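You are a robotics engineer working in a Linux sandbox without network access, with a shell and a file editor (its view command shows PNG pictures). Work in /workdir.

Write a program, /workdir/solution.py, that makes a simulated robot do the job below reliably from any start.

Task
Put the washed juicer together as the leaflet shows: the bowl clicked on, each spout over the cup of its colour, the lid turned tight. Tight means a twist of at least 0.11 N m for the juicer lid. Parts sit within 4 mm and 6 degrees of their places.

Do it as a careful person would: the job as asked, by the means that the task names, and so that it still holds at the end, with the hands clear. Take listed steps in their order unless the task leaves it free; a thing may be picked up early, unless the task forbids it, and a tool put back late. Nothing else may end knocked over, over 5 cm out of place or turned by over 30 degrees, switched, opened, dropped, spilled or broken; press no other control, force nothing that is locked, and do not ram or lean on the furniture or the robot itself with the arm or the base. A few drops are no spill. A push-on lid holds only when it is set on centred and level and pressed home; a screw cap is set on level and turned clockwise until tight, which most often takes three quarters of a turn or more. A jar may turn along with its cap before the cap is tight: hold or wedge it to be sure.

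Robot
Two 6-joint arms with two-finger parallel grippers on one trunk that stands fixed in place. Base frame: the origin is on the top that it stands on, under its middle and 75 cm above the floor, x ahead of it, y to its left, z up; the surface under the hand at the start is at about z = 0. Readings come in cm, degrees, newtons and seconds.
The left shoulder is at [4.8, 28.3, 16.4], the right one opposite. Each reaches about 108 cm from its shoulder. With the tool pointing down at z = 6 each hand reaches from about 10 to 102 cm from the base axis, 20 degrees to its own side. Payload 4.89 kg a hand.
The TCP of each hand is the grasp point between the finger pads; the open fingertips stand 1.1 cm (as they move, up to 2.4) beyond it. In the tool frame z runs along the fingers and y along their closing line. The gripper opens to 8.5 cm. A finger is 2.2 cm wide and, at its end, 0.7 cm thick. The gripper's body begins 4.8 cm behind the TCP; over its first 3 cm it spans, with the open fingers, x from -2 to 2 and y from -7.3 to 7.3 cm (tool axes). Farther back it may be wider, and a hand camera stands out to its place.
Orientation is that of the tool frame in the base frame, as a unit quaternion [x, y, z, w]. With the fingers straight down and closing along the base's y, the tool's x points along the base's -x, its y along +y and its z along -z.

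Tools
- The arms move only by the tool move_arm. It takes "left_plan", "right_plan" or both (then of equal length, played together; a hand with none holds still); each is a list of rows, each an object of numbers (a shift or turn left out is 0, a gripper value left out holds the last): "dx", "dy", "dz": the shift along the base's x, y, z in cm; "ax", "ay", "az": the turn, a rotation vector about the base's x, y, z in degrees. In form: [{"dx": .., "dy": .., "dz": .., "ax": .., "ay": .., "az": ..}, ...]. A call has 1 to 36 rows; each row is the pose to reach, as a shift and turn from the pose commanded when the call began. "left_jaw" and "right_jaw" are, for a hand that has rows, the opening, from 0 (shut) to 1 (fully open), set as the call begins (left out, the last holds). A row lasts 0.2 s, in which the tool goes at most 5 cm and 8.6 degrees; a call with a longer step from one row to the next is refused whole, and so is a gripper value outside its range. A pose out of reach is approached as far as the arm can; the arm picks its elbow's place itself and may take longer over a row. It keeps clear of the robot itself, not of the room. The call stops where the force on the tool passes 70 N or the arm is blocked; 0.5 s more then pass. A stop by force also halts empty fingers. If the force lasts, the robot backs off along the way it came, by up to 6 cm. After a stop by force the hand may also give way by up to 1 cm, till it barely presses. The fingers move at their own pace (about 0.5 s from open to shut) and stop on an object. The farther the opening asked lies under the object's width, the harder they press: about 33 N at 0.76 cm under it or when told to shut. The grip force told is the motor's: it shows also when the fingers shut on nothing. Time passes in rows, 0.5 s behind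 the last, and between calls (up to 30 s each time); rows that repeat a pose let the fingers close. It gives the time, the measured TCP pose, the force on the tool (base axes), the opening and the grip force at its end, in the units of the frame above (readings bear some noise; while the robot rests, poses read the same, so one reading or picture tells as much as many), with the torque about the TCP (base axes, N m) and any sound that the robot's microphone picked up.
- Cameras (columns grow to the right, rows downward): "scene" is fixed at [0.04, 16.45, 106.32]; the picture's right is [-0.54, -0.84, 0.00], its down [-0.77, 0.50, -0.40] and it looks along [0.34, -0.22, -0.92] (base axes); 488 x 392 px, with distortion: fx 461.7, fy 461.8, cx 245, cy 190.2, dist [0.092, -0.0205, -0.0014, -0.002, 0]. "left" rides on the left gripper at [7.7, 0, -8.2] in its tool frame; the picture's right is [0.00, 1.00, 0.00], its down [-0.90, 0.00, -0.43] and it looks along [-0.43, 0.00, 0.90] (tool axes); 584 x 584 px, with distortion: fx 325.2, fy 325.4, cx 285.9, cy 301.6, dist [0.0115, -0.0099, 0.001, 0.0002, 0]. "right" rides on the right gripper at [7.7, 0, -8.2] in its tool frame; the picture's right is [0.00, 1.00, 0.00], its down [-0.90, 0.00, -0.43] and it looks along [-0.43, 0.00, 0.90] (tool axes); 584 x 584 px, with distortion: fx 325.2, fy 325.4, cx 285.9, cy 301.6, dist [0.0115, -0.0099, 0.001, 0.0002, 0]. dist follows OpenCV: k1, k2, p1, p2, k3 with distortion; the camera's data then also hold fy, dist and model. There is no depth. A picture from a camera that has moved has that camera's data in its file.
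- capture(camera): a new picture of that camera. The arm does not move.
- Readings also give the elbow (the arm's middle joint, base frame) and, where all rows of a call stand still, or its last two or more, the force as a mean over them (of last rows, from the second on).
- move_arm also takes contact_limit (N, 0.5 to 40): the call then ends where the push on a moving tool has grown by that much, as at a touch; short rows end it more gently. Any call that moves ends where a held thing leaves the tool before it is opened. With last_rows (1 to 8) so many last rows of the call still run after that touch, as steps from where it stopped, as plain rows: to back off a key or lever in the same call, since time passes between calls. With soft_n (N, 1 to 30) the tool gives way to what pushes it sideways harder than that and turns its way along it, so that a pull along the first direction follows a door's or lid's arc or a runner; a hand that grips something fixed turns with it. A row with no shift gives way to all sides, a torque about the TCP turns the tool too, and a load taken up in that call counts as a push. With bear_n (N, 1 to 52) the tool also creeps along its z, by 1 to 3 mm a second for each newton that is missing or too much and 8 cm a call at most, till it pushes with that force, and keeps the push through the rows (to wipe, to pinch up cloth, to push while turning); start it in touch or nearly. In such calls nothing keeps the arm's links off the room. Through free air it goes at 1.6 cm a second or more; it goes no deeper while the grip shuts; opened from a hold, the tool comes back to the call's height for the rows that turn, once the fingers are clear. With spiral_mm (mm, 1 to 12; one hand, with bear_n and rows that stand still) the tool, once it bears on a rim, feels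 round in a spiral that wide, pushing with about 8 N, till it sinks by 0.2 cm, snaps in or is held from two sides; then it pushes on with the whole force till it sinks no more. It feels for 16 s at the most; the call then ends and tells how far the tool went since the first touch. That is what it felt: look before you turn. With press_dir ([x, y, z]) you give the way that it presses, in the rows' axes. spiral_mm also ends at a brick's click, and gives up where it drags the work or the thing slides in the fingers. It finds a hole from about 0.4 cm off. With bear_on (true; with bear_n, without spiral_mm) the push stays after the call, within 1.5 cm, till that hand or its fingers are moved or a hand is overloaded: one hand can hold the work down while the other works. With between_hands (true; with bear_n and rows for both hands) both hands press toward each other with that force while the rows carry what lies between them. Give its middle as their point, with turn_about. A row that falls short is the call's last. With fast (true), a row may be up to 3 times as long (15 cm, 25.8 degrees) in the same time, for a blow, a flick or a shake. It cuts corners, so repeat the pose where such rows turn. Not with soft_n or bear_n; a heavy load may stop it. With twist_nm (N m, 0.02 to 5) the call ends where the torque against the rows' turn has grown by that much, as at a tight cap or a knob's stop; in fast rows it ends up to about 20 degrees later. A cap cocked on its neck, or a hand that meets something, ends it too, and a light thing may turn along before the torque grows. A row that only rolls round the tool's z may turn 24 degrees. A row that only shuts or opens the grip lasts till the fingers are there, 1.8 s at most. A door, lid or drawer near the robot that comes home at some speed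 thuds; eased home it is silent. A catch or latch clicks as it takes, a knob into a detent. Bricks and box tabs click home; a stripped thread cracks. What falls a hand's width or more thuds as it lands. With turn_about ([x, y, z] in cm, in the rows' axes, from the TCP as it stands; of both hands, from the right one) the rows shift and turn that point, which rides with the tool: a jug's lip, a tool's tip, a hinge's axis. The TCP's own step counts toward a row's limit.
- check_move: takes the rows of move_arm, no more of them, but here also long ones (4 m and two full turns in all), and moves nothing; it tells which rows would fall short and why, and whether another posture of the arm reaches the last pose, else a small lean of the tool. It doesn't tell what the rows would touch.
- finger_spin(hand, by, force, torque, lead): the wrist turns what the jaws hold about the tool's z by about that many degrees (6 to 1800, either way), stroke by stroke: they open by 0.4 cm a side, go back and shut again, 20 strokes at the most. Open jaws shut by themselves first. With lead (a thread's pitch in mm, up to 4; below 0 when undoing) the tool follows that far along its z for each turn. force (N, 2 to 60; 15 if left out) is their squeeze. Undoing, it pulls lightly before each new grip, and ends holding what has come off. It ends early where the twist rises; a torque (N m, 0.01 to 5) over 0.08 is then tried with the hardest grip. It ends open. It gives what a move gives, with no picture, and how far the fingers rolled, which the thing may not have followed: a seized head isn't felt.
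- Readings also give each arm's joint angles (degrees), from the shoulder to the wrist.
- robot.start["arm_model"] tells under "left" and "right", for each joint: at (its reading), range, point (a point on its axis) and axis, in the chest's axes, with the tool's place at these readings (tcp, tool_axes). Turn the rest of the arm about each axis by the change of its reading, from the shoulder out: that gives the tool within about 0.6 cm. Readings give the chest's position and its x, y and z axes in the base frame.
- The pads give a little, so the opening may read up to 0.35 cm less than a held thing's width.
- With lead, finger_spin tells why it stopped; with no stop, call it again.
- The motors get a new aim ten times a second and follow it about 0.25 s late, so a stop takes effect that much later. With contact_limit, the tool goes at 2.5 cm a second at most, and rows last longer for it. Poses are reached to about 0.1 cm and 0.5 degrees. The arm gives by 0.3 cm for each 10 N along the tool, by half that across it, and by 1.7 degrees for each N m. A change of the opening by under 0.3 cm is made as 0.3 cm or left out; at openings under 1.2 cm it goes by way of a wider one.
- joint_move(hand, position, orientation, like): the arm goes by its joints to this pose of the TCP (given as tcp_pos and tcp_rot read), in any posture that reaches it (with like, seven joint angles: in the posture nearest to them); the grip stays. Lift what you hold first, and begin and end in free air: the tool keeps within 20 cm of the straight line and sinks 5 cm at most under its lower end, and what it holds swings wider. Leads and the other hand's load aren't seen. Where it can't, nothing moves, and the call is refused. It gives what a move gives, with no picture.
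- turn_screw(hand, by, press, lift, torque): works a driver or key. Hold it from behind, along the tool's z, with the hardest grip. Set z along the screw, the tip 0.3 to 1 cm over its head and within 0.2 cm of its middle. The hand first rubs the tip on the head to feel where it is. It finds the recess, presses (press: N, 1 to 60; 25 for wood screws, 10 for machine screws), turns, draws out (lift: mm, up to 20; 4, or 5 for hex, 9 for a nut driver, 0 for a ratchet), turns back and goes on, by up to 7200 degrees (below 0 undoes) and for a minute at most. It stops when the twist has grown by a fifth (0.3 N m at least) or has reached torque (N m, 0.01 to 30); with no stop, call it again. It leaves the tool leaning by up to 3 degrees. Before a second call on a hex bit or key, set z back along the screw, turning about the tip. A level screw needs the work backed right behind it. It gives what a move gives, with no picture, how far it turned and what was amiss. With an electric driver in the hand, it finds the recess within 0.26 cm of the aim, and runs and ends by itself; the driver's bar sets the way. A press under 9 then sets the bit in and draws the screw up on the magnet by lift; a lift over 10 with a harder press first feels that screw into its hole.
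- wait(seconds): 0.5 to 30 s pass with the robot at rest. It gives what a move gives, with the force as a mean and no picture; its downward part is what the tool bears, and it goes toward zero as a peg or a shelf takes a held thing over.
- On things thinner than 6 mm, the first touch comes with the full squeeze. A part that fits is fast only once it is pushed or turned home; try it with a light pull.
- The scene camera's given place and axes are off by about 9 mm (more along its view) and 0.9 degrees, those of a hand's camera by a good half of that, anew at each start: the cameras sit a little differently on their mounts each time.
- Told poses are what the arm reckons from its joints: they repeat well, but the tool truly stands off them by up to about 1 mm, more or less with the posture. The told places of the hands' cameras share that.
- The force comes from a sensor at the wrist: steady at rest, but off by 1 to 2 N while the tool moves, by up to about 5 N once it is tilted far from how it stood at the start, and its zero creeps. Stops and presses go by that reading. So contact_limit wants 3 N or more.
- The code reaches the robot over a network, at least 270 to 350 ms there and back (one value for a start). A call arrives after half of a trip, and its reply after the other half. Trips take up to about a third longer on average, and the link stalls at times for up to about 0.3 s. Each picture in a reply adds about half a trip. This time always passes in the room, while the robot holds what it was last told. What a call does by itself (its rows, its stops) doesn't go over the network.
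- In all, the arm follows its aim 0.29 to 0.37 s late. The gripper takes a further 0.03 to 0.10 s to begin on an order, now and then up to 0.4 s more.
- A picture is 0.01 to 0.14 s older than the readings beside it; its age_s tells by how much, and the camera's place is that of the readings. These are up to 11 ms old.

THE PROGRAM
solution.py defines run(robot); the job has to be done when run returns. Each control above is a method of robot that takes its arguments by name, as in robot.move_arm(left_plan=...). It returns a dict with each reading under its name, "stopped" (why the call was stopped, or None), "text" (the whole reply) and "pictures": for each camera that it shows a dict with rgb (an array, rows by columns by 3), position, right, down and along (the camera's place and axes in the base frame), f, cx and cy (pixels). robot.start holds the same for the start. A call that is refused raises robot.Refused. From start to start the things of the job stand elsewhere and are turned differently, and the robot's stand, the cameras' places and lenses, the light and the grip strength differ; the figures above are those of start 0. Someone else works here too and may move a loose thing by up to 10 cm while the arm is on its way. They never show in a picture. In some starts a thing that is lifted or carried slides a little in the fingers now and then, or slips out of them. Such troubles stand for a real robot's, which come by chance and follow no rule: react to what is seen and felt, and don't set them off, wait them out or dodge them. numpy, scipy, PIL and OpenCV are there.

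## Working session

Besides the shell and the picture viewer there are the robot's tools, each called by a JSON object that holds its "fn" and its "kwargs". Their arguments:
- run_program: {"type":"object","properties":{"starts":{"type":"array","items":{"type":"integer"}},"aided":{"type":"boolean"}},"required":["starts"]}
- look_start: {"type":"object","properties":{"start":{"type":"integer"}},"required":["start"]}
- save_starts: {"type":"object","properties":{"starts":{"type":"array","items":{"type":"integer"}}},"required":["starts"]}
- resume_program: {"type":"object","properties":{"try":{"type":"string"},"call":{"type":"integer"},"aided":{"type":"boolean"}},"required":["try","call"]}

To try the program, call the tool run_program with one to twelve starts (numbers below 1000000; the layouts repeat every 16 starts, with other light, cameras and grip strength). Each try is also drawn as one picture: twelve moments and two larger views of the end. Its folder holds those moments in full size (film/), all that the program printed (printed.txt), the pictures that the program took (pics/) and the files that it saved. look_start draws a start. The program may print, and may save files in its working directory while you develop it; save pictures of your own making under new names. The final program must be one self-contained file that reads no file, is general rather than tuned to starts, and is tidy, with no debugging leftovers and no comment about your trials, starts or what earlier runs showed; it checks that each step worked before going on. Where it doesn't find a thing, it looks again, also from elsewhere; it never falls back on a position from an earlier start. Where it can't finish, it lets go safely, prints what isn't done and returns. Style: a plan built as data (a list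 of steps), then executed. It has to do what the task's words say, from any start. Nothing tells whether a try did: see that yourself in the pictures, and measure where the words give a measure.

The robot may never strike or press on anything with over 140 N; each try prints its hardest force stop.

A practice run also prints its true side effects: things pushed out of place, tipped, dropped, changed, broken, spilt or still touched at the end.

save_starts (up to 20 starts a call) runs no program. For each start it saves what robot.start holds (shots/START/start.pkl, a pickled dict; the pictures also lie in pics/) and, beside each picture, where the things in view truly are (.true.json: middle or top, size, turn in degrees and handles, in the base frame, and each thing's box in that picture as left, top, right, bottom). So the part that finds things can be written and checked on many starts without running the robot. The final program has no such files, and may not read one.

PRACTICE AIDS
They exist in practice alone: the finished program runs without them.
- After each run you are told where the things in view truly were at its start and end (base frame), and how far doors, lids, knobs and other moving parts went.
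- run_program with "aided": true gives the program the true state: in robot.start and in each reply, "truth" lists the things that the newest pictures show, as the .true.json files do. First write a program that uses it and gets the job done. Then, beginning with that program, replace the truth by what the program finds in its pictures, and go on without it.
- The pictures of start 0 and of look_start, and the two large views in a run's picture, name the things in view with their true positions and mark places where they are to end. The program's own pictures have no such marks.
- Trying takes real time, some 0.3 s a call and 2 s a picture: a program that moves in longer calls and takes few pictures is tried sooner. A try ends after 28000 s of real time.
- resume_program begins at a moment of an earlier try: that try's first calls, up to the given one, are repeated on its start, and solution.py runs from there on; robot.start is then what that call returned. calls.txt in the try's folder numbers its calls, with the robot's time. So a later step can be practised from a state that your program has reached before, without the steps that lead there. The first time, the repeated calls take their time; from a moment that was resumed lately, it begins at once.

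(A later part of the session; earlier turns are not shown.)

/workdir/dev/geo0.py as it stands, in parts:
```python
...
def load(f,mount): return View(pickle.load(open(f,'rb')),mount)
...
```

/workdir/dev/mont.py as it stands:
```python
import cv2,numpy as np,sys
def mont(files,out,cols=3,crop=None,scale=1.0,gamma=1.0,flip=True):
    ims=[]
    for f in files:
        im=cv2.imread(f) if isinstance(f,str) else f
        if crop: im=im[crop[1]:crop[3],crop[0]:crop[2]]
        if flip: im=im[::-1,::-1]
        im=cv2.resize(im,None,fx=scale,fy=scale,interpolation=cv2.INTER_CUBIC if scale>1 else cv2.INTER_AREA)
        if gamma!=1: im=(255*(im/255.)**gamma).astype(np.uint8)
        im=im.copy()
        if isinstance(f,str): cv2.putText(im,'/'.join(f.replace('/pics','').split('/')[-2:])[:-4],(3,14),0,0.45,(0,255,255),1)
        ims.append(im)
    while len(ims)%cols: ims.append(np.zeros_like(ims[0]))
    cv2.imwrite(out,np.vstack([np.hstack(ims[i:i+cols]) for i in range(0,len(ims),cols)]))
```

```bash
cd /workdir; cat dev/m2.py; python -c "
import pickle,json
s=pickle.load(open('shots/0/start.pkl','rb'))
print(s.keys()); print(json.dumps(s['arm_model']))
for i in range(16):
    T={}
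    for c in ['scene','left','right']:
        for t in json.load(open(f'shots/{i}/pics/000_{c}.true.json'))['things']: T[t['name']]=t
    s=pickle.load(open(f'shots/{i}/start.pkl','rb'))
    print(i,' '.join(f\"{n.split()[-1][:4] if 'cup' not in n else n[:4]}({T[n]['centre'][0]:.0f},{T[n]['centre'][1]:.0f}\"+(f\",{T[n]['yaw']:.0f})\" if n in('juicer base','juicing bowl') else ')') for n in ['juicer base','pulp cup','juice cup','juice sieve','juicing bowl','strainer basket','auger','juicer lid','hopper','pusher'] if n in T), s['chest position'], s['arm_model']['left'][0] if False else '')
"; ls runs/006_start0 runs/007_start0 runs/008_start0 | grep pkl | tr '\n' ' '
```

```text
import sys,glob; sys.path.insert(0,'/workdir/dev')
from geo0 import *
from mont import mont
M=pickle.load(open('/workdir/dev/mount0.pkl','rb'))
d4='/workdir/runs/004_start0/'; d5='/workdir/runs/005_start0/'
def vs(h,n4,n5): return [load(d4+n+'.pkl',M[h]) for n in n4]+[load(d5+n+'.pkl',M[h]) for n in n5]
def tri(k): return [k+'_top',k+'_v',k+'_side']
P={
'juice':((26.4,-24.6),vs('right',tri('juice'),['low_right_3']),[(0,0),(2.55,0,1),(2.9,6,1),(2.7,6,1),(2.35,.3,1),(0,.3)]),
'pulp':((45.8,-39.1),vs('right',tri('pulp')+['sieve_side'],['low_right_2','low_right_5']),[(0,0),(2.55,0,1),(2.9,6,1),(2.7,6,1),(2.35,.3,1),(0,.3)]),
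'sieve':((36.6,-37.6),vs('right',tri('sieve')+['pulp_side','pulp_top'],['low_right_5']),[(0,0),(2.45,0,1),(2.45,.9),(2.95,.9,1),(2.95,2,1),(2.6,2,1),(1.95,.3,1),(0,.3)]),
'strainer':((24.3,-38.7),vs('right',tri('basket'),['low_right_4']),[(3.1,0,1),(3.4,0,1),(4.95,6.1,1),(4.95,7.3,1),(4.55,7.3,1),(4.55,6.1)]),
'lid':((43.1,-24.8),vs('right',tri('lid'),['low_right_2']),[(5.7,0),(6.1,0,1),(6.1,.7,1),(5.5,2.6,1),(2.1,2.9,1),(2.1,5.6),(2.5,5.6,1),(2.5,6,1),(2.1,6,1),(2.1,7.5,1),(1.85,7.5,1),(1.85,2.6),(5.3,2.3)]),
'bowl':((43.7,27.6),vs('left',tri('bowl')+['auger_side'],['low_left_2','low_left_4']),[(.65,0),(5.6,0,1),(5.6,7.5,1),(5.2,7.5,1),(5.2,1),(3.95,1,1),(3.95,1.5,1),(3.55,1.5,1),(3.55,1,1),(.65,1,1)]),
'auger':((32.4,20.7),vs('left',tri('auger')+['pusher_side','pusher_top'],['low_left_0']),[(0,0),(3,0,1),(3,.4,1),(1.7,5.2,1),(.8,5.6,1),(.8,7.4,1),(0,7.4)]),
'pusher':((23.4,22.5),vs('left',tri('pusher')+['auger_side','auger_top'],['low_left_1']),[(0,0),(1.6,0,1),(1.6,4.8),(2.25,4.8,1),(2.25,5.2,1),(1.25,5.2,1),(1.25,7.9,1),(0,8)]),
'hopper':((30.3,32.1),vs('left',tri('hopper')+['pusher_side'],['low_left_0','low_left_1']),[(2.2,0,1),(2.5,0,1),(2.5,1.2),(4.55,2.6,1),(4.55,3.3,1),(4.25,3.3,1),(4.25,2.7),(2.2,1.3,1)]),
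}
out=[]
for name in sys.argv[1:]:
    xy,V,sec=P[name]; fl=[i for i,s in enumerate(sec) if len(s)>2]; S=np.array([s[:2] for s in sec],float); S0=S.copy(); xy=np.array(xy,float); xy0=xy.copy()
    def pts(S,xy):
        L=[circ(*S[i]) for i in fl]; return np.vstack([l[0] for l in L]),np.vstack([l[1] for l in L]),np.r_[xy,0.4]
    for reach in [4,3,2.5,2,2,1.5,1.5]:
        Q,T,o=pts(S,xy); ras=raster(S.clip(0)); obs=[]
        for v in V:
            vis=visible(ras,Q,v.pose()[0]-o)
            uv=v.proj(Q+o); t=v.proj(Q+o+0.01*T)-uv; t/=np.linalg.norm(t,axis=1)[:,None]; n=np.c_[-t[:,1],t[:,0]]
            k=np.where(vis)[0]; off,g=v.edges(uv[k],n[k],reach); ok=g>0.012
            obs.append((k[ok],n[k][ok],(uv[k]+off[:,None]*n[k])[ok]))
        def un(x):
            s=S.copy(); s[fl]=x[2:].reshape(-1,2); return s,x[:2]
        def res(x):
            s,c=un(x); Q,T,o=pts(s,c)
            return np.concatenate([((v.proj(Q[k]+o)-uv)*n).sum(1) for v,(k,n,uv) in zip(V,obs)]+[((s-S0)*3).ravel()])
        r=least_squares(res,np.r_[xy,S[fl].ravel()],loss='soft_l1' if reach>2.4 else 'cauchy',f_scale=.5); S,xy=un(r.x)
    print(name,(xy-xy0).round(2),np.median(abs(r.fun)).round(2),[(round(float(a),2),round(float(b),2))+((int(sum(((k//72)==fl.index(i)).sum() for k,_,_ in obs)),) if i in fl else ()) for i,(a,b) in enumerate(S)])
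    Q,T,o=pts(S,xy)
    for j in (0,2,-1 if name not in('hopper','bowl') else -2):
        v=V[j]; k=obs[j][0]; c=v.proj(o+[0,0,S[:,1].max()/2]); hw=int(max(S[:,0].max(),S[:,1].max()*.6)*1.25*325/np.linalg.norm(v.pose()[0]-o-[0,0,S[:,1].max()*.7])); sc=200/hw
        A=np.array([[sc,0,200-sc*c[0]],[0,sc,200-sc*c[1]]])
        im=cv2.warpAffine((255*(v.rgb[:,:,::-1]/255.)**.7).astype(np.uint8),A,(400,400),flags=cv2.INTER_CUBIC)
        for q in v.proj(Q[k]+o)@A[:,:2].T+A[:,2]: cv2.circle(im,(int(round(q[0])),int(round(q[1]))),1,(0,255,0),-1)
        out.append(im)
mont(out,'/workdir/pics/m0.png',cols=3 if len(out)<10 else 6,scale=1 if len(out)<10 else .83)
dict_keys(['stopped', 'text', 'clock', 'left_tcp_pos', 'left_tcp_rot', 'left_force', 'left_torque', 'left_gripper_width', 'left_grip_force', 'left_joint angles', 'left_elbow', 'right_tcp_pos', 'right_tcp_rot', 'right_force', 'right_torque', 'right_gripper_width', 'right_grip_force', 'right_joint angles', 'right_elbow', 'chest position', 'chest axes', 'pictures', 'arm_model'])
{"left": {"at": [5.03, -4.64, 0.0, 94.45, 89.8, 89.98, 5.05], "range": [[-170.0, 170.0], [-95.0, 112.0], [0.0, 0.0], [2.0, 164.0], [-66.0, 273.0], [-170.0, 170.0], [-175.0, 175.0]], "point": [[6.0, 42.0, 0.0], [4.79, 28.25, 0.0], [4.79, 28.25, 0.0], [2.52, 41.6, 42.36], [41.57, 38.17, 42.49], [40.45, 25.52, 42.49], [50.41, 24.64, 32.49]], "axis": [[0.0, 0.0, -1.0], [0.0877, 0.9961, 0.0], [0.0, 0.0, 0.0], [0.0877, 0.9961, 0.0], [-0.0877, -0.9961, 0.0], [0.9961, -0.0877, -0.0003], [0.0003, 0.0003, 1.0]], "slides": [false, false, false, false, false, false, false], "tcp": [50.41, 24.63, 18.28], "tool_axes": [[-1.0, -0.0004, 0.0003], [-0.0004, 1.0, -0.0003], [-0.0003, -0.0003, -1.0]]}, "right": {"at": [24.09, 1.79, 0.0, 84.06, 85.79, 90.0, 24.09], "range":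 [[-170.0, 170.0], [-95.0, 112.0], [0.0, 0.0], [2.0, 164.0], [-66.0, 273.0], [-170.0, 170.0], [-175.0, 175.0]], "point": [[6.0, -42.0, 0.0], [0.37, -29.4, 0.0], [0.37, -29.4, 0.0], [6.92, -40.82, 42.48], [42.62, -24.86, 45.32], [37.43, -13.27, 45.32], [46.55, -9.19, 35.31]], "axis": [[0.0, 0.0, 1.0], [-0.4082, 0.9129, 0.0], [0.0, 0.0, 0.0], [-0.4082, 0.9129, 0.0], [0.4082, -0.9129, 0.0], [-0.9129, -0.4082, 0.0009], [-0.0008, -0.0004, -1.0]], "slides": [false, false, false, false, false, false, false], "tcp": [46.54, -9.19, 21.11], "tool_axes": [[-1.0, -0.0001, 0.0008], [-0.0001, 1.0, -0.0004], [-0.0008, -0.0004, -1.0]]}}
0 base(33,-4,9) pulp(46,-39) juic(26,-25) siev(37,-38) bowl(44,28,-93) bask(24,-39) auge(32,21) lid(43,-25) hopp(30,32) push(23,22) [0.01, 0.01, 16.4] 
1 base(38,2,-161) pulp(46,-39) juic(31,-25) siev(36,-40) bowl(45,31,75) bask(25,-37) auge(32,20) lid(43,-25) hopp(23,33) push(23,21) [0.0, -0.01, 16.39] 
2 base(25,4,-34) pulp(40,-31) juic(26,-19) siev(32,-33) bowl(39,32,-91) bask(20,-32) auge(28,25) lid(38,-20) hopp(26,37) push(19,27) [-0.0, 0.01, 16.4] 
3 base(40,-1,-180) pulp(45,-39) juic(30,-22) siev(36,-38) bowl(43,28,-91) bask(25,-36) auge(32,20) lid(43,-25) hopp(22,35) push(23,22) [-0.0, -0.01, 16.4] 
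4 base(42,-3,-11) pulp(45,-44) juic(32,-25) siev(36,-41) bowl(43,22,-90) bask(25,-42) auge(32,15) lid(43,-30) hopp(27,32) push(23,16) [0.0, 0.0, 16.4] 
5 base(28,9,177) pulp(41,-27) juic(19,-4) siev(32,-28) bowl(38,37,-90) bask(20,-27) auge(27,30) lid(38,-15) hopp(25,44) push(18,31) [0.0, 0.0, 16.38] 
6 base(38,12,162) pulp(41,-29) juic(27,-4) siev(33,-28) bowl(39,44,-10) bask(20,-27) auge(27,30) lid(38,-15) hopp(22,46) push(18,31) [-0.0, 0.01, 16.4] 
7 base(34,4,-159) pulp(46,-34) juic(30,-19) siev(37,-33) bowl(43,32,-90) bask(25,-32) auge(32,25) lid(43,-20) hopp(26,39) [-0.0, 0.0, 16.4] 
8 base(40,-6,-93) pulp(46,-44) juic(28,-30) siev(37,-43) bowl(45,22,100) bask(25,-42) auge(32,15) lid(43,-30) hopp(30,32) push(23,16) [0.01, -0.0, 16.41] 
9 base(38,3,90) pulp(47,-32) juic(31,-18) siev(36,-32) bowl(46,39,3) bask(24,-28) auge(33,25) lid(43,-20) hopp(26,39) push(24,26) [0.0, -0.0, 16.39] 
10 base(32,14,-10) pulp(46,-30) juic(28,-13) siev(36,-29) bowl(43,37,-90) bask(25,-29) auge(32,30) lid(43,-16) hopp(23,42) push(23,31) [-0.01, 0.0, 16.39] 
11 base(35,-6,-20) pulp(46,-44) juic(31,-27) siev(37,-43) bowl(44,23,90) bask(25,-39) auge(31,16) lid(43,-30) hopp(30,28) push(22,18) [-0.0, 0.01, 16.41] 
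12 base(31,8,-5) pulp(40,-34) juic(19,-20) siev(31,-32) bowl(38,32,-90) bask(18,-31) auge(27,25) lid(36,-20) hopp(25,41) [0.01, 0.0, 16.39] 
13 base(34,-2,-33) pulp(44,-40) juic(22,-21) siev(37,-38) bowl(43,27,-90) bask(24,-38) auge(32,20) lid(43,-25) hopp(28,34) push(23,21) [0.01, 0.01, 16.41] 
14 base(35,-3,2) pulp(46,-34) juic(29,-21) siev(37,-33) bowl(43,32,-90) bask(25,-32) auge(32,25) lid(43,-20) hopp(23,42) push(23,26) [0.01, 0.01, 16.4] 
15 base(26,1,179) pulp(41,-34) juic(26,-16) siev(32,-33) bowl(40,38,15) auge(27,25) lid(38,-20) hopp(24,38) push(18,27) [0.01, -0.01, 16.4] 
0pulp_done.pkl 0pulp_held.pkl 0pulp_hover.pkl 0pulp_in.pkl 0pulp_look.pkl 1juic_done.pkl 1juic_held.pkl 1juic_hover.pkl 1juic_in.pkl 1juic_look.pkl 2juic_done.pkl 2juic_held.pkl 2juic_hover.pkl 2juic_in.pkl 2juic_look.pkl 3juic_bear12.pkl 3juic_bear22.pkl 3juic_bear32.pkl 3juic_done.pkl 3juic_held.pkl 3juic_hover.pkl 3juic_in.pkl 3juic_look.pkl 4stra_done.pkl 4stra_held.pkl 4stra_hover.pkl 4stra_in.pkl 4stra_look.pkl 5auge_done.pkl 5auge_held.pkl 5auge_hover.pkl 5auge_in.pkl 5auge_look.pkl 6juic_bear.pkl 6juic_done.pkl 6juic_held.pkl 6juic_hover.pkl 6juic_in.pkl 6juic_look.pkl 6juic_spin1.pkl 6juic_spin2.pkl 7hopp_done.pkl 7hopp_held.pkl 7hopp_hover.pkl 7hopp_in.pkl 7hopp_look.pkl 8push_done.pkl 8push_held.pkl 8push_hover.pkl 8push_in.pkl 8push_look.pkl end.pkl a0.pkl b18.pkl b30.pkl b45.pkl c15.pkl c30.pkl c45.pkl pull.pkl rel.pkl tw.pkl a_done.pkl a_hover.pkl a_pre.pkl floor.pkl h_depth.pkl h_held.pkl h_hover.pkl h_pre.pkl l_done.pkl l_hover.pkl l_in.pkl l_pre.pkl l_t.pkl s_done.pkl s_held.pkl s_held2.pkl s_hover.pkl s_in.pkl s_pre.pkl snapped.pkl 
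```

```bash
cd /workdir; python -c "
import sys; sys.path.insert(0,'dev')
from mont import mont
d='runs/004_start0/'
mont([d+n+'_v.png' for n in ['base','pulp','juice','sieve','bowl','basket','auger','lid','hopper','pusher']],'pics/a.png',cols=4,scale=0.8)
"
```

```text
(no output)
```

View /workdir/pics/a.png

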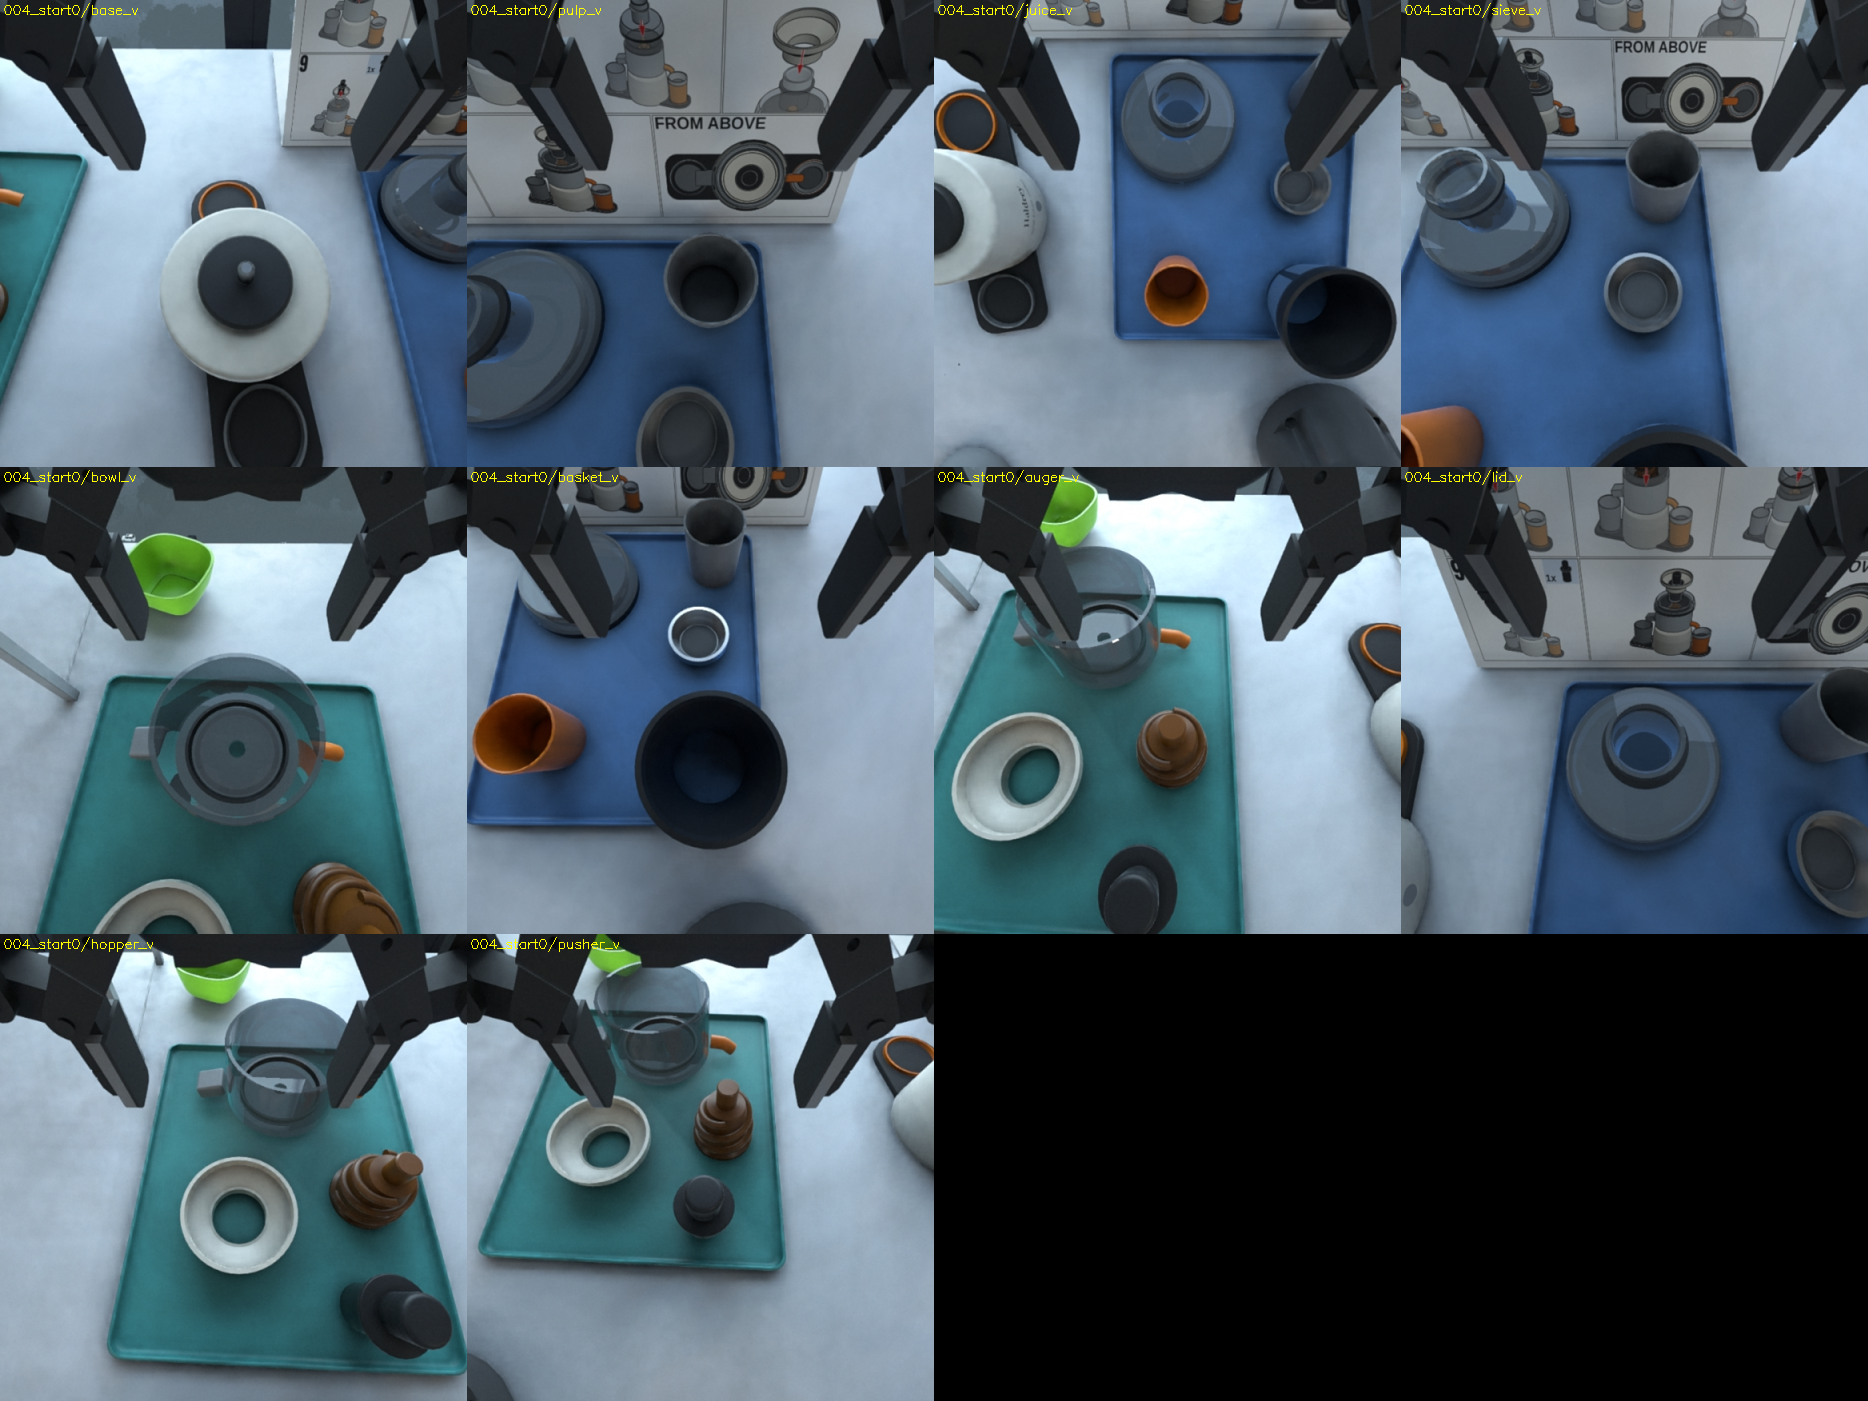

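```bash
cd /workdir; python -c "
import sys; sys.path.insert(0,'dev')
from mont import mont
d='runs/006_start0/';e='runs/008_start0/'
mont([d+'0pulp_hover.png',d+'1juic_hover.png',d+'2juic_hover.png',d+'3juic_hover.png',d+'2juic_done.png',d+'3juic_done.png',e+'snapped.png',e+'a_hover.png',e+'a_done.png',e+'l_hover.png',e+'l_done.png',e+'h_hover.png'],'pics/a.png',cols=4,scale=0.8,gamma=0.8)
"
```

```text
(no output)
```

View /workdir/pics/a.png

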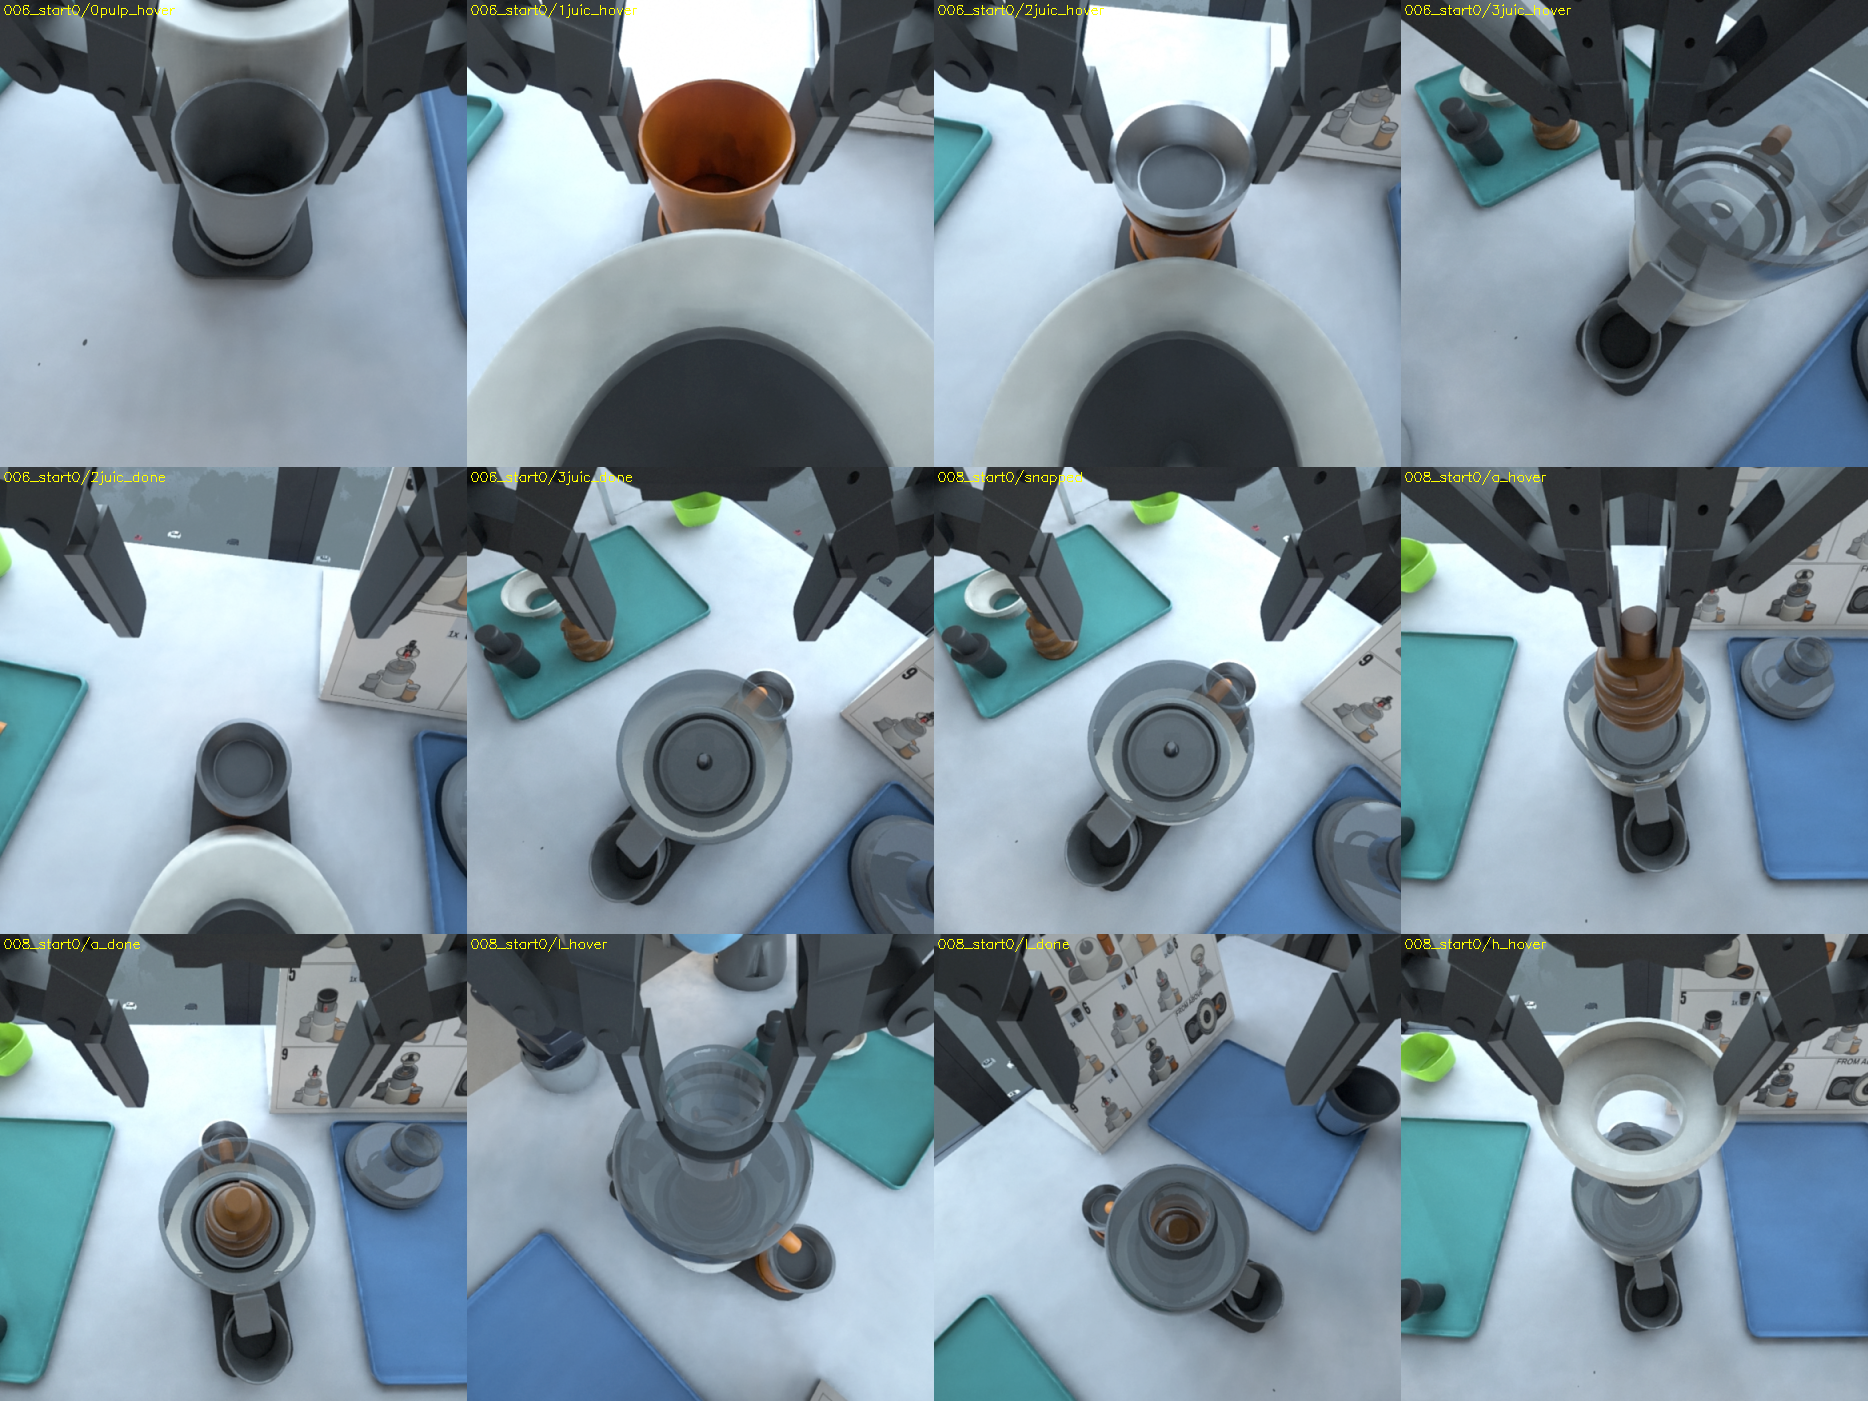

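```bash
cd /workdir; mkdir -p src; cat > src/a_vision.py <<'EOF'
import cv2
import numpy as np
from scipy.spatial.transform import Rotation

# ---------------------------------------------------------------- poses (4 x 4 matrices; cm, degrees)

X, Y, Z, TILT_X, TILT_Y, YAW = range(6)


def pose(x=0.0, y=0.0, z=0.0, yaw=0.0):
    return nudged(np.eye(4), [x, y, z, 0, 0, yaw])


def nudged(T, change):
    """T shifted by change[:3] and turned about its own origin by the rotation vector change[3:]."""
    T = T.copy()
    T[:3, :3] = cv2.Rodrigues(np.radians(np.array(change[3:], float)))[0] @ T[:3, :3]
    T[:3, 3] += change[:3]
    return T


def moved(T, points):
    return points @ T[:3, :3].T + T[:3, 3]


def inverse(T):
    return np.linalg.inv(T)


def heading(angle):
    return np.array([np.cos(np.radians(angle)), np.sin(np.radians(angle))])


def wrapped(angle):
    return (angle + 180) % 360 - 180


def yaw_of(T):
    return np.degrees(np.arctan2(T[1, 0], T[0, 0]))


def tilt_of(T):
    return np.degrees(np.arccos(np.clip(T[2, 2], -1, 1)))


def apart(A, B):
    return np.linalg.norm(A[:2, 3] - B[:2, 3])


# ---------------------------------------------------------------- shapes


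def circle(r, z, x=0.0):
    """Points and tangents of a level circle."""
    a = np.linspace(0, 2 * np.pi, int(20 + 8 * r), endpoint=False)
    return np.c_[x + r * np.cos(a), r * np.sin(a), 0 * a + z], np.c_[-np.sin(a), np.cos(a), 0 * a]


def line(start, end):
    """Points and tangents of a straight edge."""
    run = np.subtract(end, start)
    length = np.linalg.norm(run)
    steps = np.linspace(0.1, 0.9, int(2 + 1.8 * length))[:, None]
    return start + steps * run, np.tile(run / length, (len(steps), 1))


class Shape:
    """A round body that stands on its origin.

    section: its outline as (radius, height) corners; rims: the corners that show as circles;
    flanks: the stretches of the outline that show as silhouettes; extra: any other edges.
    """

    def __init__(self, section, rims, flanks=(), extra=(), clear=False):
        self.section, self.flanks, self.clear = np.array(section, float), flanks, clear
        self.radius, self.height = self.section.max(0)
        self.curves = [circle(*rim) for rim in rims] + list(extra)
        self.solid = np.zeros((260, 140), np.uint8)
        cv2.fillPoly(self.solid, [np.int32(self.section * 20)], 1)
        self.solid[:, 1:] = cv2.erode(self.solid, np.ones((3, 3)), borderValue=0)[:, 1:]

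    def edges(self, eye):
        """Points and tangents of all edges, with the silhouettes as seen from eye."""
        curves = list(self.curves)
        for (r0, z0), (r1, z1) in self.flanks:
            grazing = (r0 + (r1 - r0) / (z1 - z0) * (eye[2] - z0)) / (np.hypot(*eye[:2]) + 1e-9)
            for side in (-1, 1) if abs(grazing) < 0.9 else ():
                out = heading(np.degrees(np.arctan2(eye[1], eye[0]) + side * np.arccos(grazing)))
                curves.append(line([*(r0 * out), z0], [*(r1 * out), z1]))
        return [np.vstack(column) for column in zip(*curves)]

    def hides(self, points, eye):
        """Which of the points this body hides from eye."""
        if self.clear:
            return np.zeros(len(points), bool)
        ray = eye - points
        ray /= np.linalg.norm(ray, axis=1)[:, None]
        nearest = ((np.array([0, 0, self.height / 2]) - points) * ray).sum(1)
        half = np.hypot(self.radius, self.height / 2)
        along = np.maximum(nearest[:, None] + np.arange(-half, half, 0.12), 0.2)
        x, y, z = (np.float32(points[:, [i]] + along * ray[:, [i]]) * 20 for i in range(3))
        return cv2.remap(self.solid, np.hypot(x, y), z, cv2.INTER_NEAREST).any(1)


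RING_X = 9.79
BASE = Shape([(0, 0), (6.2, 0), (6.2, 5.5), (5.8, 7.95), (3.06, 7.95), (3.06, 8.5), (0.5, 8.5), (0.5, 11), (0, 11)],
             rims=[(3.06, 7.98), (3.06, 8.5)],
             extra=[circle(r, 1.09, x) for r in (2.85, 3.12) for x in (-RING_X, RING_X)]
             + [line((x0, y, 0.54), (x1, y, 0.54)) for x0, x1 in ((-11.5, -5), (5, 9.5)) for y in (-3.99, 3.99)]
             + [line((-13.48, -2, 0.54), (-13.48, 2, 0.54))])
CUP = Shape([(0, 0), (2.55, 0), (2.9, 6), (2.68, 6), (2.39, 0.36), (0, 0.36)],
            rims=[(2.55, 0), (2.9, 6), (2.68, 6), (2.39, 0.36)], flanks=[((2.55, 0), (2.9, 6))])
SIEVE = Shape([(0, 0), (2.1, 0), (2.4, 0.85), (2.95, 0.85), (2.95, 2), (2.62, 2), (1.87, 0.3), (0, 0.3)],
              rims=[(2.95, 0.85), (2.95, 2), (2.62, 2), (1.87, 0.3)])
BOWL = Shape([(0, 0), (5.35, 0), (5.53, 7.5), (5.19, 7.5), (5.05, 1.4), (0, 1.4)],
             rims=[(5.53, 7.5), (5.19, 7.5), (3.9, 1.1), (3.62, 1.3), (0.68, 1.2)],
             flanks=[((5.35, 0), (5.53, 7.5))], clear=True)
STRAINER = Shape([(3.25, 0), (3.5, 0), (4.7, 6.1), (4.93, 6.1), (4.93, 7.3), (4.5, 7.3), (4.5, 6.1)],
                 rims=[(3.25, 0), (3.5, 0), (4.93, 6.1), (4.93, 7.3), (4.5, 7.3)], flanks=[((3.5, 0), (4.7, 6.1))])
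AUGER = Shape([(0, 0), (3.03, 0), (3.03, 0.45), (1.71, 5.17), (0.85, 5.35), (0.85, 7.4), (0, 7.4)],
              rims=[(3.03, 0), (3.03, 0.45), (1.71, 5.17), (0.85, 5.35), (0.85, 7.4)],
              flanks=[((0.85, 5.35), (0.85, 7.4))])
LID = Shape([(0, 0), (6.1, 0), (6.1, 0.62), (5.46, 2.75), (2.2, 2.9), (2.2, 5.75), (2.6, 5.75), (2.6, 6), (2.2, 6),
             (2.2, 7.5), (0, 7.5)],
            rims=[(6.1, 0), (6.1, 0.62), (5.46, 2.75), (2.6, 5.75), (2.6, 6), (2.2, 7.5), (1.9, 7.5)],
            flanks=[((2.2, 2.9), (2.2, 5.75))])
HOPPER = Shape([(2.3, 0), (2.65, 0), (2.65, 1.1), (4.56, 2.35), (4.56, 3.3), (4.22, 3.3), (4.22, 2.35), (2.27, 1.25)],
               rims=[(2.3, 0), (4.56, 2.35), (4.56, 3.3), (4.22, 3.3), (2.27, 1.25)])
PUSHER = Shape([(0, 0), (1.67, 0), (1.67, 4.75), (2.21, 4.75), (2.21, 5.17), (1.25, 5.17), (1.25, 8), (0, 8)],
               rims=[(1.67, 0), (2.21, 4.75), (2.21, 5.17), (1.25, 5.17), (1.25, 7.85)],
               flanks=[((1.67, 0), (1.67, 4.75)), ((1.25, 5.17), (1.25, 7.85))])


def fingertip(width):
    """How far the fingertips stand beyond the TCP at this opening."""
    return 2.4 - 5.715 * (1 - np.sqrt(1 - (width / 11.43 - 0.105) ** 2))


def gripper_blocks(width):
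    """The gripper as convex blocks in the tool frame, each given by its corners."""
    tip, y = fingertip(width), width / 2
    pad = [(1.15, y - 0.05, tip), (1.15, y + 0.8, tip), (1.15, y - 0.05, tip - 3.9), (1.15, y + 1.6, tip - 3.9)]
    links = [(1.4, y + 0.3, tip - 3.6), (2.1, y + 2.7, tip - 3.6), (2.1, y + 0.3, tip - 4.4), (2.1, 7.3, -5.5),
             (2.1, 7.3, -7), (2.1, 0.3, -7)]
    return [np.array([(front * x, side * y, z) for x, y, z in block for front in (-1, 1)])
            for block in (pad, links) for side in (-1, 1)]


# ---------------------------------------------------------------- pictures


class View:
    """One picture of a hand camera. mount is that camera's correction, shared by all its views."""

    def __init__(self, picture, tool, width, mount):
        self.mount, self.tool = mount, tool
        self.told = np.eye(4)
        axes = np.array([picture['right'], picture['down'], picture['along']]).T
        self.told[:3, :3], self.told[:3, 3] = Rotation.from_matrix(axes).as_matrix(), picture['position']
        self.focal = np.array([picture['f'], picture.get('fy', picture['f'])])
        self.centre = np.array([picture['cx'], picture['cy']])
        lens = np.array([[self.focal[0], 0, self.centre[0]], [0, self.focal[1], self.centre[1]], [0, 0, 1]])
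        size = picture['rgb'].shape[1::-1]
        maps = cv2.initUndistortRectifyMap(lens, np.array(picture.get('dist', [0.0] * 5)), None, lens, size, cv2.CV_32F)
        rgb = cv2.remap(np.float32(picture['rgb']) / 255, *maps, cv2.INTER_CUBIC, borderMode=cv2.BORDER_REPLICATE)
        self.rgb = cv2.GaussianBlur(rgb.clip(0, 1), (0, 0), 0.7)
        self.tone = np.sqrt(self.rgb + 0.02)

        # How clearly an edge runs through each pixel, and which way, as a vector at twice its angle.
        gx, gy = (cv2.Sobel(self.tone, -1, *order) / 8 for order in ((1, 0), (0, 1)))
        xx, yy, xy = (cv2.GaussianBlur((a * b).sum(2), (0, 0), 1.0) for a, b in ((gx, gx), (gy, gy), (gx, gy)))
        self.faint = 0.004 + 1.5 * np.sqrt(np.percentile(xx + yy, 30))
        self.grain = np.dstack([yy - xx, -2 * xy]) / (xx + yy + self.faint ** 2)[..., None]

        self.open = np.zeros(size[::-1], np.uint8)
        self.open[4:-4, 4:-4] = 1
        for block in gripper_blocks(width):
            cv2.fillConvexPoly(self.open, cv2.convexHull(np.int32(self.pixels(moved(tool, block)))), 0)
        self.open = cv2.erode(self.open, np.ones((7, 7)))
        self.grain *= self.open[..., None]

    def camera(self, change=0.0):
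        return self.told @ nudged(np.eye(4), self.mount + change)

    def pixels(self, points, change=0.0):
        seen = moved(inverse(self.camera(change)), points)
        return seen[..., :2] / np.maximum(seen[..., 2:], 0.5) * self.focal + self.centre

    @staticmethod
    def read(image, pixels, how=cv2.INTER_LINEAR):
        return cv2.remap(image, np.float32(pixels).reshape(len(pixels), -1, 2), None, how)

    def in_sight(self, points, bodies=()):
        """Which of the points lie in the picture, hidden neither by the gripper nor by a (shape, pose) of bodies."""
        seen = self.read(self.open, self.pixels(points), cv2.INTER_NEAREST)[:, 0] > 0
        for shape, T in bodies:
            if seen.any():
                back = inverse(T)
                seen[seen] = ~shape.hides(moved(back, points[seen]), moved(back, self.camera()[:3, 3]))
        return seen

    def outline(self, shape, T):
        """Points and tangents of those edges of the shape at T that it does not hide itself."""
        eye = moved(inverse(T), self.camera()[:3, 3])
        points, tangents = shape.edges(eye)
        keep = ~shape.hides(points, eye)
        return moved(T, points[keep]), tangents[keep] @ T[:3, :3].T

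    def agreement(self, points, tangents, shifts):
        """For each shift of these edges, how well the picture's edges run along them (0 to 1)."""
        back = inverse(self.camera())
        seen = np.float32(moved(back, points))[None] + np.float32(shifts @ back[:3, :3].T)[:, None]
        way = np.float32(tangents @ back[:3, :3].T)
        depth = np.maximum(seen[..., 2], 0.5)
        u, v = seen[..., 0] / depth, seen[..., 1] / depth
        du, dv = way[:, 0] - u * way[:, 2], way[:, 1] - v * way[:, 2]
        (fx, fy), (cx, cy) = np.float32(self.focal), np.float32(self.centre)
        u, v = u * fx + cx, v * fy + cy
        grain = cv2.remap(self.grain, u, v, cv2.INTER_LINEAR)
        match = (grain[..., 0] * (du * du - dv * dv) + grain[..., 1] * 2 * du * dv) / (du * du + dv * dv + 1e-9)
        shown = cv2.remap(self.open, u, v, cv2.INTER_NEAREST).sum(1)
        return match.sum(1) / np.maximum(shown, 0.6 * len(points))

    def edges_across(self, pixels, normals, reach):
        """Offsets and strengths of the edges that cross the normals through these pixels."""
        steps = np.arange(-reach - 1, reach + 1.1, 0.5)
        lines = pixels[:, None] + steps[:, None] * normals[:, None]
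        sideways = normals[:, None, ::-1] * (1, -1)
        tone = sum(self.read(self.tone, lines + k * sideways, cv2.INTER_CUBIC) for k in (-1, 0, 1)) / 3
        slope = np.linalg.norm(tone[:, 2:] - tone[:, :-2], axis=2)
        before, here, after = slope[:, :-2], slope[:, 1:-1], slope[:, 2:]
        peak = (here >= before) & (here > after)
        offsets = steps[2:-2] + peak * 0.25 * (before - after) / np.minimum(before - 2 * here + after, -1e-9)
        return offsets, peak * here ** 2 / (here ** 2 + (2.5 * self.faint) ** 2)

    def warmth(self, points):
        """How orange the picture is at these points: about 0 for grey, over 0.3 for orange and brown."""
        red, _, blue = self.read(self.rgb, self.pixels(points))[:, 0].T
        return (red - blue) / (red + blue + 0.04)


def fit(views, shape, T, free=(X, Y), others=(), spreads=(0.25, 0.12, 0.06, 0.06), calibrate=False):
    """Refines the free coordinates of the pose T until the shape's edges lie on those of the views.

    Edges count as far off as the spreads say (cm). With calibrate the camera's mount is refined too.
    Returns the pose and the share of the edges in sight that were found.
    """
    changes = np.eye(12)[list(free) + [6, 7, 8, 9, 10, 11] * calibrate]
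    stiffness = np.diag(changes @ ([1, 1, 1, 0.05, 0.05, 0.05] + [1] * 6))
    found = 0.0
    for spread in spreads:
        rates, offsets, strengths, widths = [], [], [], []
        scale = max(view.focal[0] / np.linalg.norm(view.camera()[:3, 3] - T[:3, 3] - T[:3, 2] * shape.height / 2)
                    for view in views)
        for view in views:
            points, tangents = view.outline(shape, T)
            seen = view.in_sight(points, others)
            if seen.sum() < 12:
                continue
            points, pixels = points[seen], view.pixels(points[seen])
            normals = (view.pixels(points + 0.01 * tangents[seen]) - pixels)[:, ::-1] * (1, -1)
            normals /= np.linalg.norm(normals, axis=1)[:, None] + 1e-12
            own = moved(inverse(T), points)
            shifted = [view.pixels(moved(nudged(T, 0.01 * c[:6]), own), 0.01 * c[6:]) for c in changes]
            rates.append(((shifted - pixels) * normals).sum(2).T / 0.01)
            offset, strength = view.edges_across(pixels, normals, np.ceil(2.5 * spread * scale + 1))
            offsets.append(offset)
            strengths.append(strength)
            distance = np.linalg.norm(points - view.camera()[:3, 3], axis=1)
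            widths.append(np.maximum(spread * view.focal[0] / distance, 0.6))
        if not rates:
            return T, 0.0
        rates, offsets, strengths, widths = map(np.concatenate, (rates, offsets, strengths, widths))
        step = np.zeros(len(changes))
        for _ in range(10):
            pull = strengths * np.exp(-0.5 * ((offsets - (rates @ step)[:, None]) / widths[:, None]) ** 2)
            total = pull.sum(1) + 1e-9
            weight = total / (total + 0.2)
            aim = (pull * offsets).sum(1) / total
            step = np.linalg.solve(rates.T * weight @ rates + stiffness, rates.T @ (weight * aim))
        change = step @ changes
        T, found = nudged(T, change[:6]), np.minimum(total, 1).mean()
        views[0].mount += change[6:]
    return T, found


def grid(*halves, step):
    """Shifts that fill a box of these half widths."""
    axes = [np.arange(-round(half / step), round(half / step) + 1) * step for half in halves]
    return np.stack(np.meshgrid(*axes, indexing='ij'), -1).reshape(-1, len(halves))


def sweep(view, shape, middle, half, count=4, tile=9.0, step=0.3):
    """The places within half (x, y) of the pose middle where the picture looks most like the shape."""
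    shifts = grid(tile / 2, tile / 2, 0, step=step)
    hits = []
    for corner in grid(*half, 0, step=tile):
        T = nudged(middle, [*corner, 0, 0, 0])
        if view.in_sight(moved(T, grid(4, 4, 0, step=4) + (0, 0, shape.height / 2))).any():
            points, tangents = view.outline(shape, T)
            score = view.agreement(points[::2], tangents[::2], shifts)
            hits.append((score.max(), nudged(T, [*shifts[score.argmax()], 0, 0, 0])))
    best = []
    for score, T in sorted(hits, key=lambda hit: -hit[0]):
        if len(best) < count and all(apart(T, other) > 2 for other in best):
            best.append(T)
    return best
EOF
cat > dev/t0.py <<'EOF'
import sys,pickle,json,glob,time
sys.path[:0]=['/workdir/src','/workdir/dev']
from a_vision import *
from mont import mont
M0=pickle.load(open('/workdir/dev/mount0.pkl','rb'))
SH={'juicer base':BASE,'pulp cup':CUP,'juice cup':CUP,'juice sieve':SIEVE,'juicing bowl':BOWL,'strainer basket':STRAINER,'auger':AUGER,'juicer lid':LID,'hopper':HOPPER,'pusher':PUSHER}
def tool_from(p):
    T=np.eye(4); R=np.array([p['right'],p['down'],p['along']]).T
    Rc=Rotation.from_matrix(np.array([[0,1,0],[-.9025,0,-.4307],[-.4307,0,.9025]]).T).as_matrix()
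    T[:3,:3]=Rotation.from_matrix(R@Rc.T).as_matrix(); T[:3,3]=np.array(p['position'])-T[:3,:3]@[7.7,0,-8.2]; return T
def load(f,hand=None,mount=None):
    p=pickle.load(open(f,'rb')); hand=p.get('hand',hand)
    v=View(p,tool_from(p),p.get('w',8.5),M0[hand].copy() if mount is None else mount); v.truth={t['name']:t for t in p.get('truth') or []}; v.name=f; return v
def start_view(i,h):
    p=pickle.load(open(f'/workdir/shots/{i}/start.pkl','rb'))['pictures'][h]
    v=View(p,tool_from(p),8.5,np.zeros(6)); v.truth={t['name']:t for t in json.load(open(f'/workdir/shots/{i}/pics/000_{h}.true.json'))['things']}; return v
def tpose(t): return pose(t['centre'][0],t['centre'][1],t['foot_top_z'][0],t['yaw'])
def draw(v,items,zoom=None,size=584,gamma=.7,others=(),mask=True):
    im=(255*v.rgb[:,:,::-1]**gamma).astype(np.uint8).copy()
    if mask: im[cv2.morphologyEx(v.open,cv2.MORPH_GRADIENT,np.ones((2,2)))>0]=(0,0,255)
    A=np.array([[size/584,0,0],[0,size/584,0]])
    if zoom is not None:
        px=v.pixels(v.outline(*items[0])[0]).clip(0,584); c=(px.max(0)+px.min(0))/2; sc=size/((px.max(0)-px.min(0)).max()*zoom+1); A=np.array([[sc,0,size/2-sc*c[0]],[0,sc,size/2-sc*c[1]]])
    im=cv2.warpAffine(im,A,(size,size),flags=cv2.INTER_CUBIC)
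    for k,(s,T) in enumerate(items):
        P,_=v.outline(s,T); P=P[v.in_sight(P,others)]
        for q in v.pixels(P)@A[:,:2].T+A[:,2]: cv2.circle(im,(int(round(q[0])),int(round(q[1]))),1,[(0,255,0),(0,255,255),(255,0,255)][k%3],-1)
    return im
if __name__=='__main__':
    d='/workdir/runs/006_start0/';e='/workdir/runs/008_start0/'
    L=[(d+'0pulp_hover','right','pulp cup'),(d+'1juic_hover','right','juice cup'),(d+'2juic_hover','right','juice sieve'),(d+'3juic_hover','left','juicing bowl'),(e+'a_hover','left','auger'),(e+'l_hover','right','juicer lid'),(e+'h_hover','left','hopper'),(d+'7hopp_hover','left','hopper'),(d+'6juic_hover','right','juicer lid')]
    ims=[]
    for f,h,n in L:
        v=load(f+'.pkl',h); t=v.truth[n]; T0=pose(*t['centre'][:2],t['centre'][2]-SH[n].height/2,t['yaw'])
        t0=time.time(); T,q=fit([v],SH[n],T0,free=range(5))
        c=moved(T,np.array([0,0,SH[n].height/2]))
        print(n,(c-t['centre']).round(2),'tilt',tilt_of(T).round(1),t['tilt'],'q',q.round(2),'agree',v.agreement(*v.outline(SH[n],T),np.zeros((1,3))).round(2),round(time.time()-t0,2),v.faint.round(4))
        ims.append(draw(v,[(SH[n],T)]))
    mont(ims,'/workdir/pics/a.png',cols=3)
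EOF
python dev/t0.py
```

```text
pulp cup [-0.06 -0.15 -0.06] tilt 0.7 0 q 0.88 agree [0.83] 0.02 0.007
juice cup [ 0.01 -0.13 -0.16] tilt 0.7 1 q 0.84 agree [0.75] 0.03 0.0071
juice sieve [-0.04 -0.13  0.02] tilt 0.7 1 q 0.86 agree [0.86] 0.02 0.0076
juicing bowl [-0.29 -0.11  0.59] tilt 1.7 0 q 0.56 agree [0.58] 0.01 0.0092
auger [ 0.3  -0.06 -0.04] tilt 4.6 1 q 0.78 agree [0.71] 0.01 0.0089
juicer lid [ 0.02 -0.19  0.07] tilt 0.6 0 q 0.8 agree [0.77] 0.02 0.0079
hopper [ 0.07 -0.12 -0.11] tilt 1.1 0 q 0.64 agree [0.7] 0.04 0.0089
hopper [ 0.07 -0.18 -0.18] tilt 2.7 3 q 0.76 agree [0.82] 0.01 0.0092
juicer lid [-0.15 -0.18  0.03] tilt 1.1 0 q 0.79 agree [0.79] 0.02 0.0078
```

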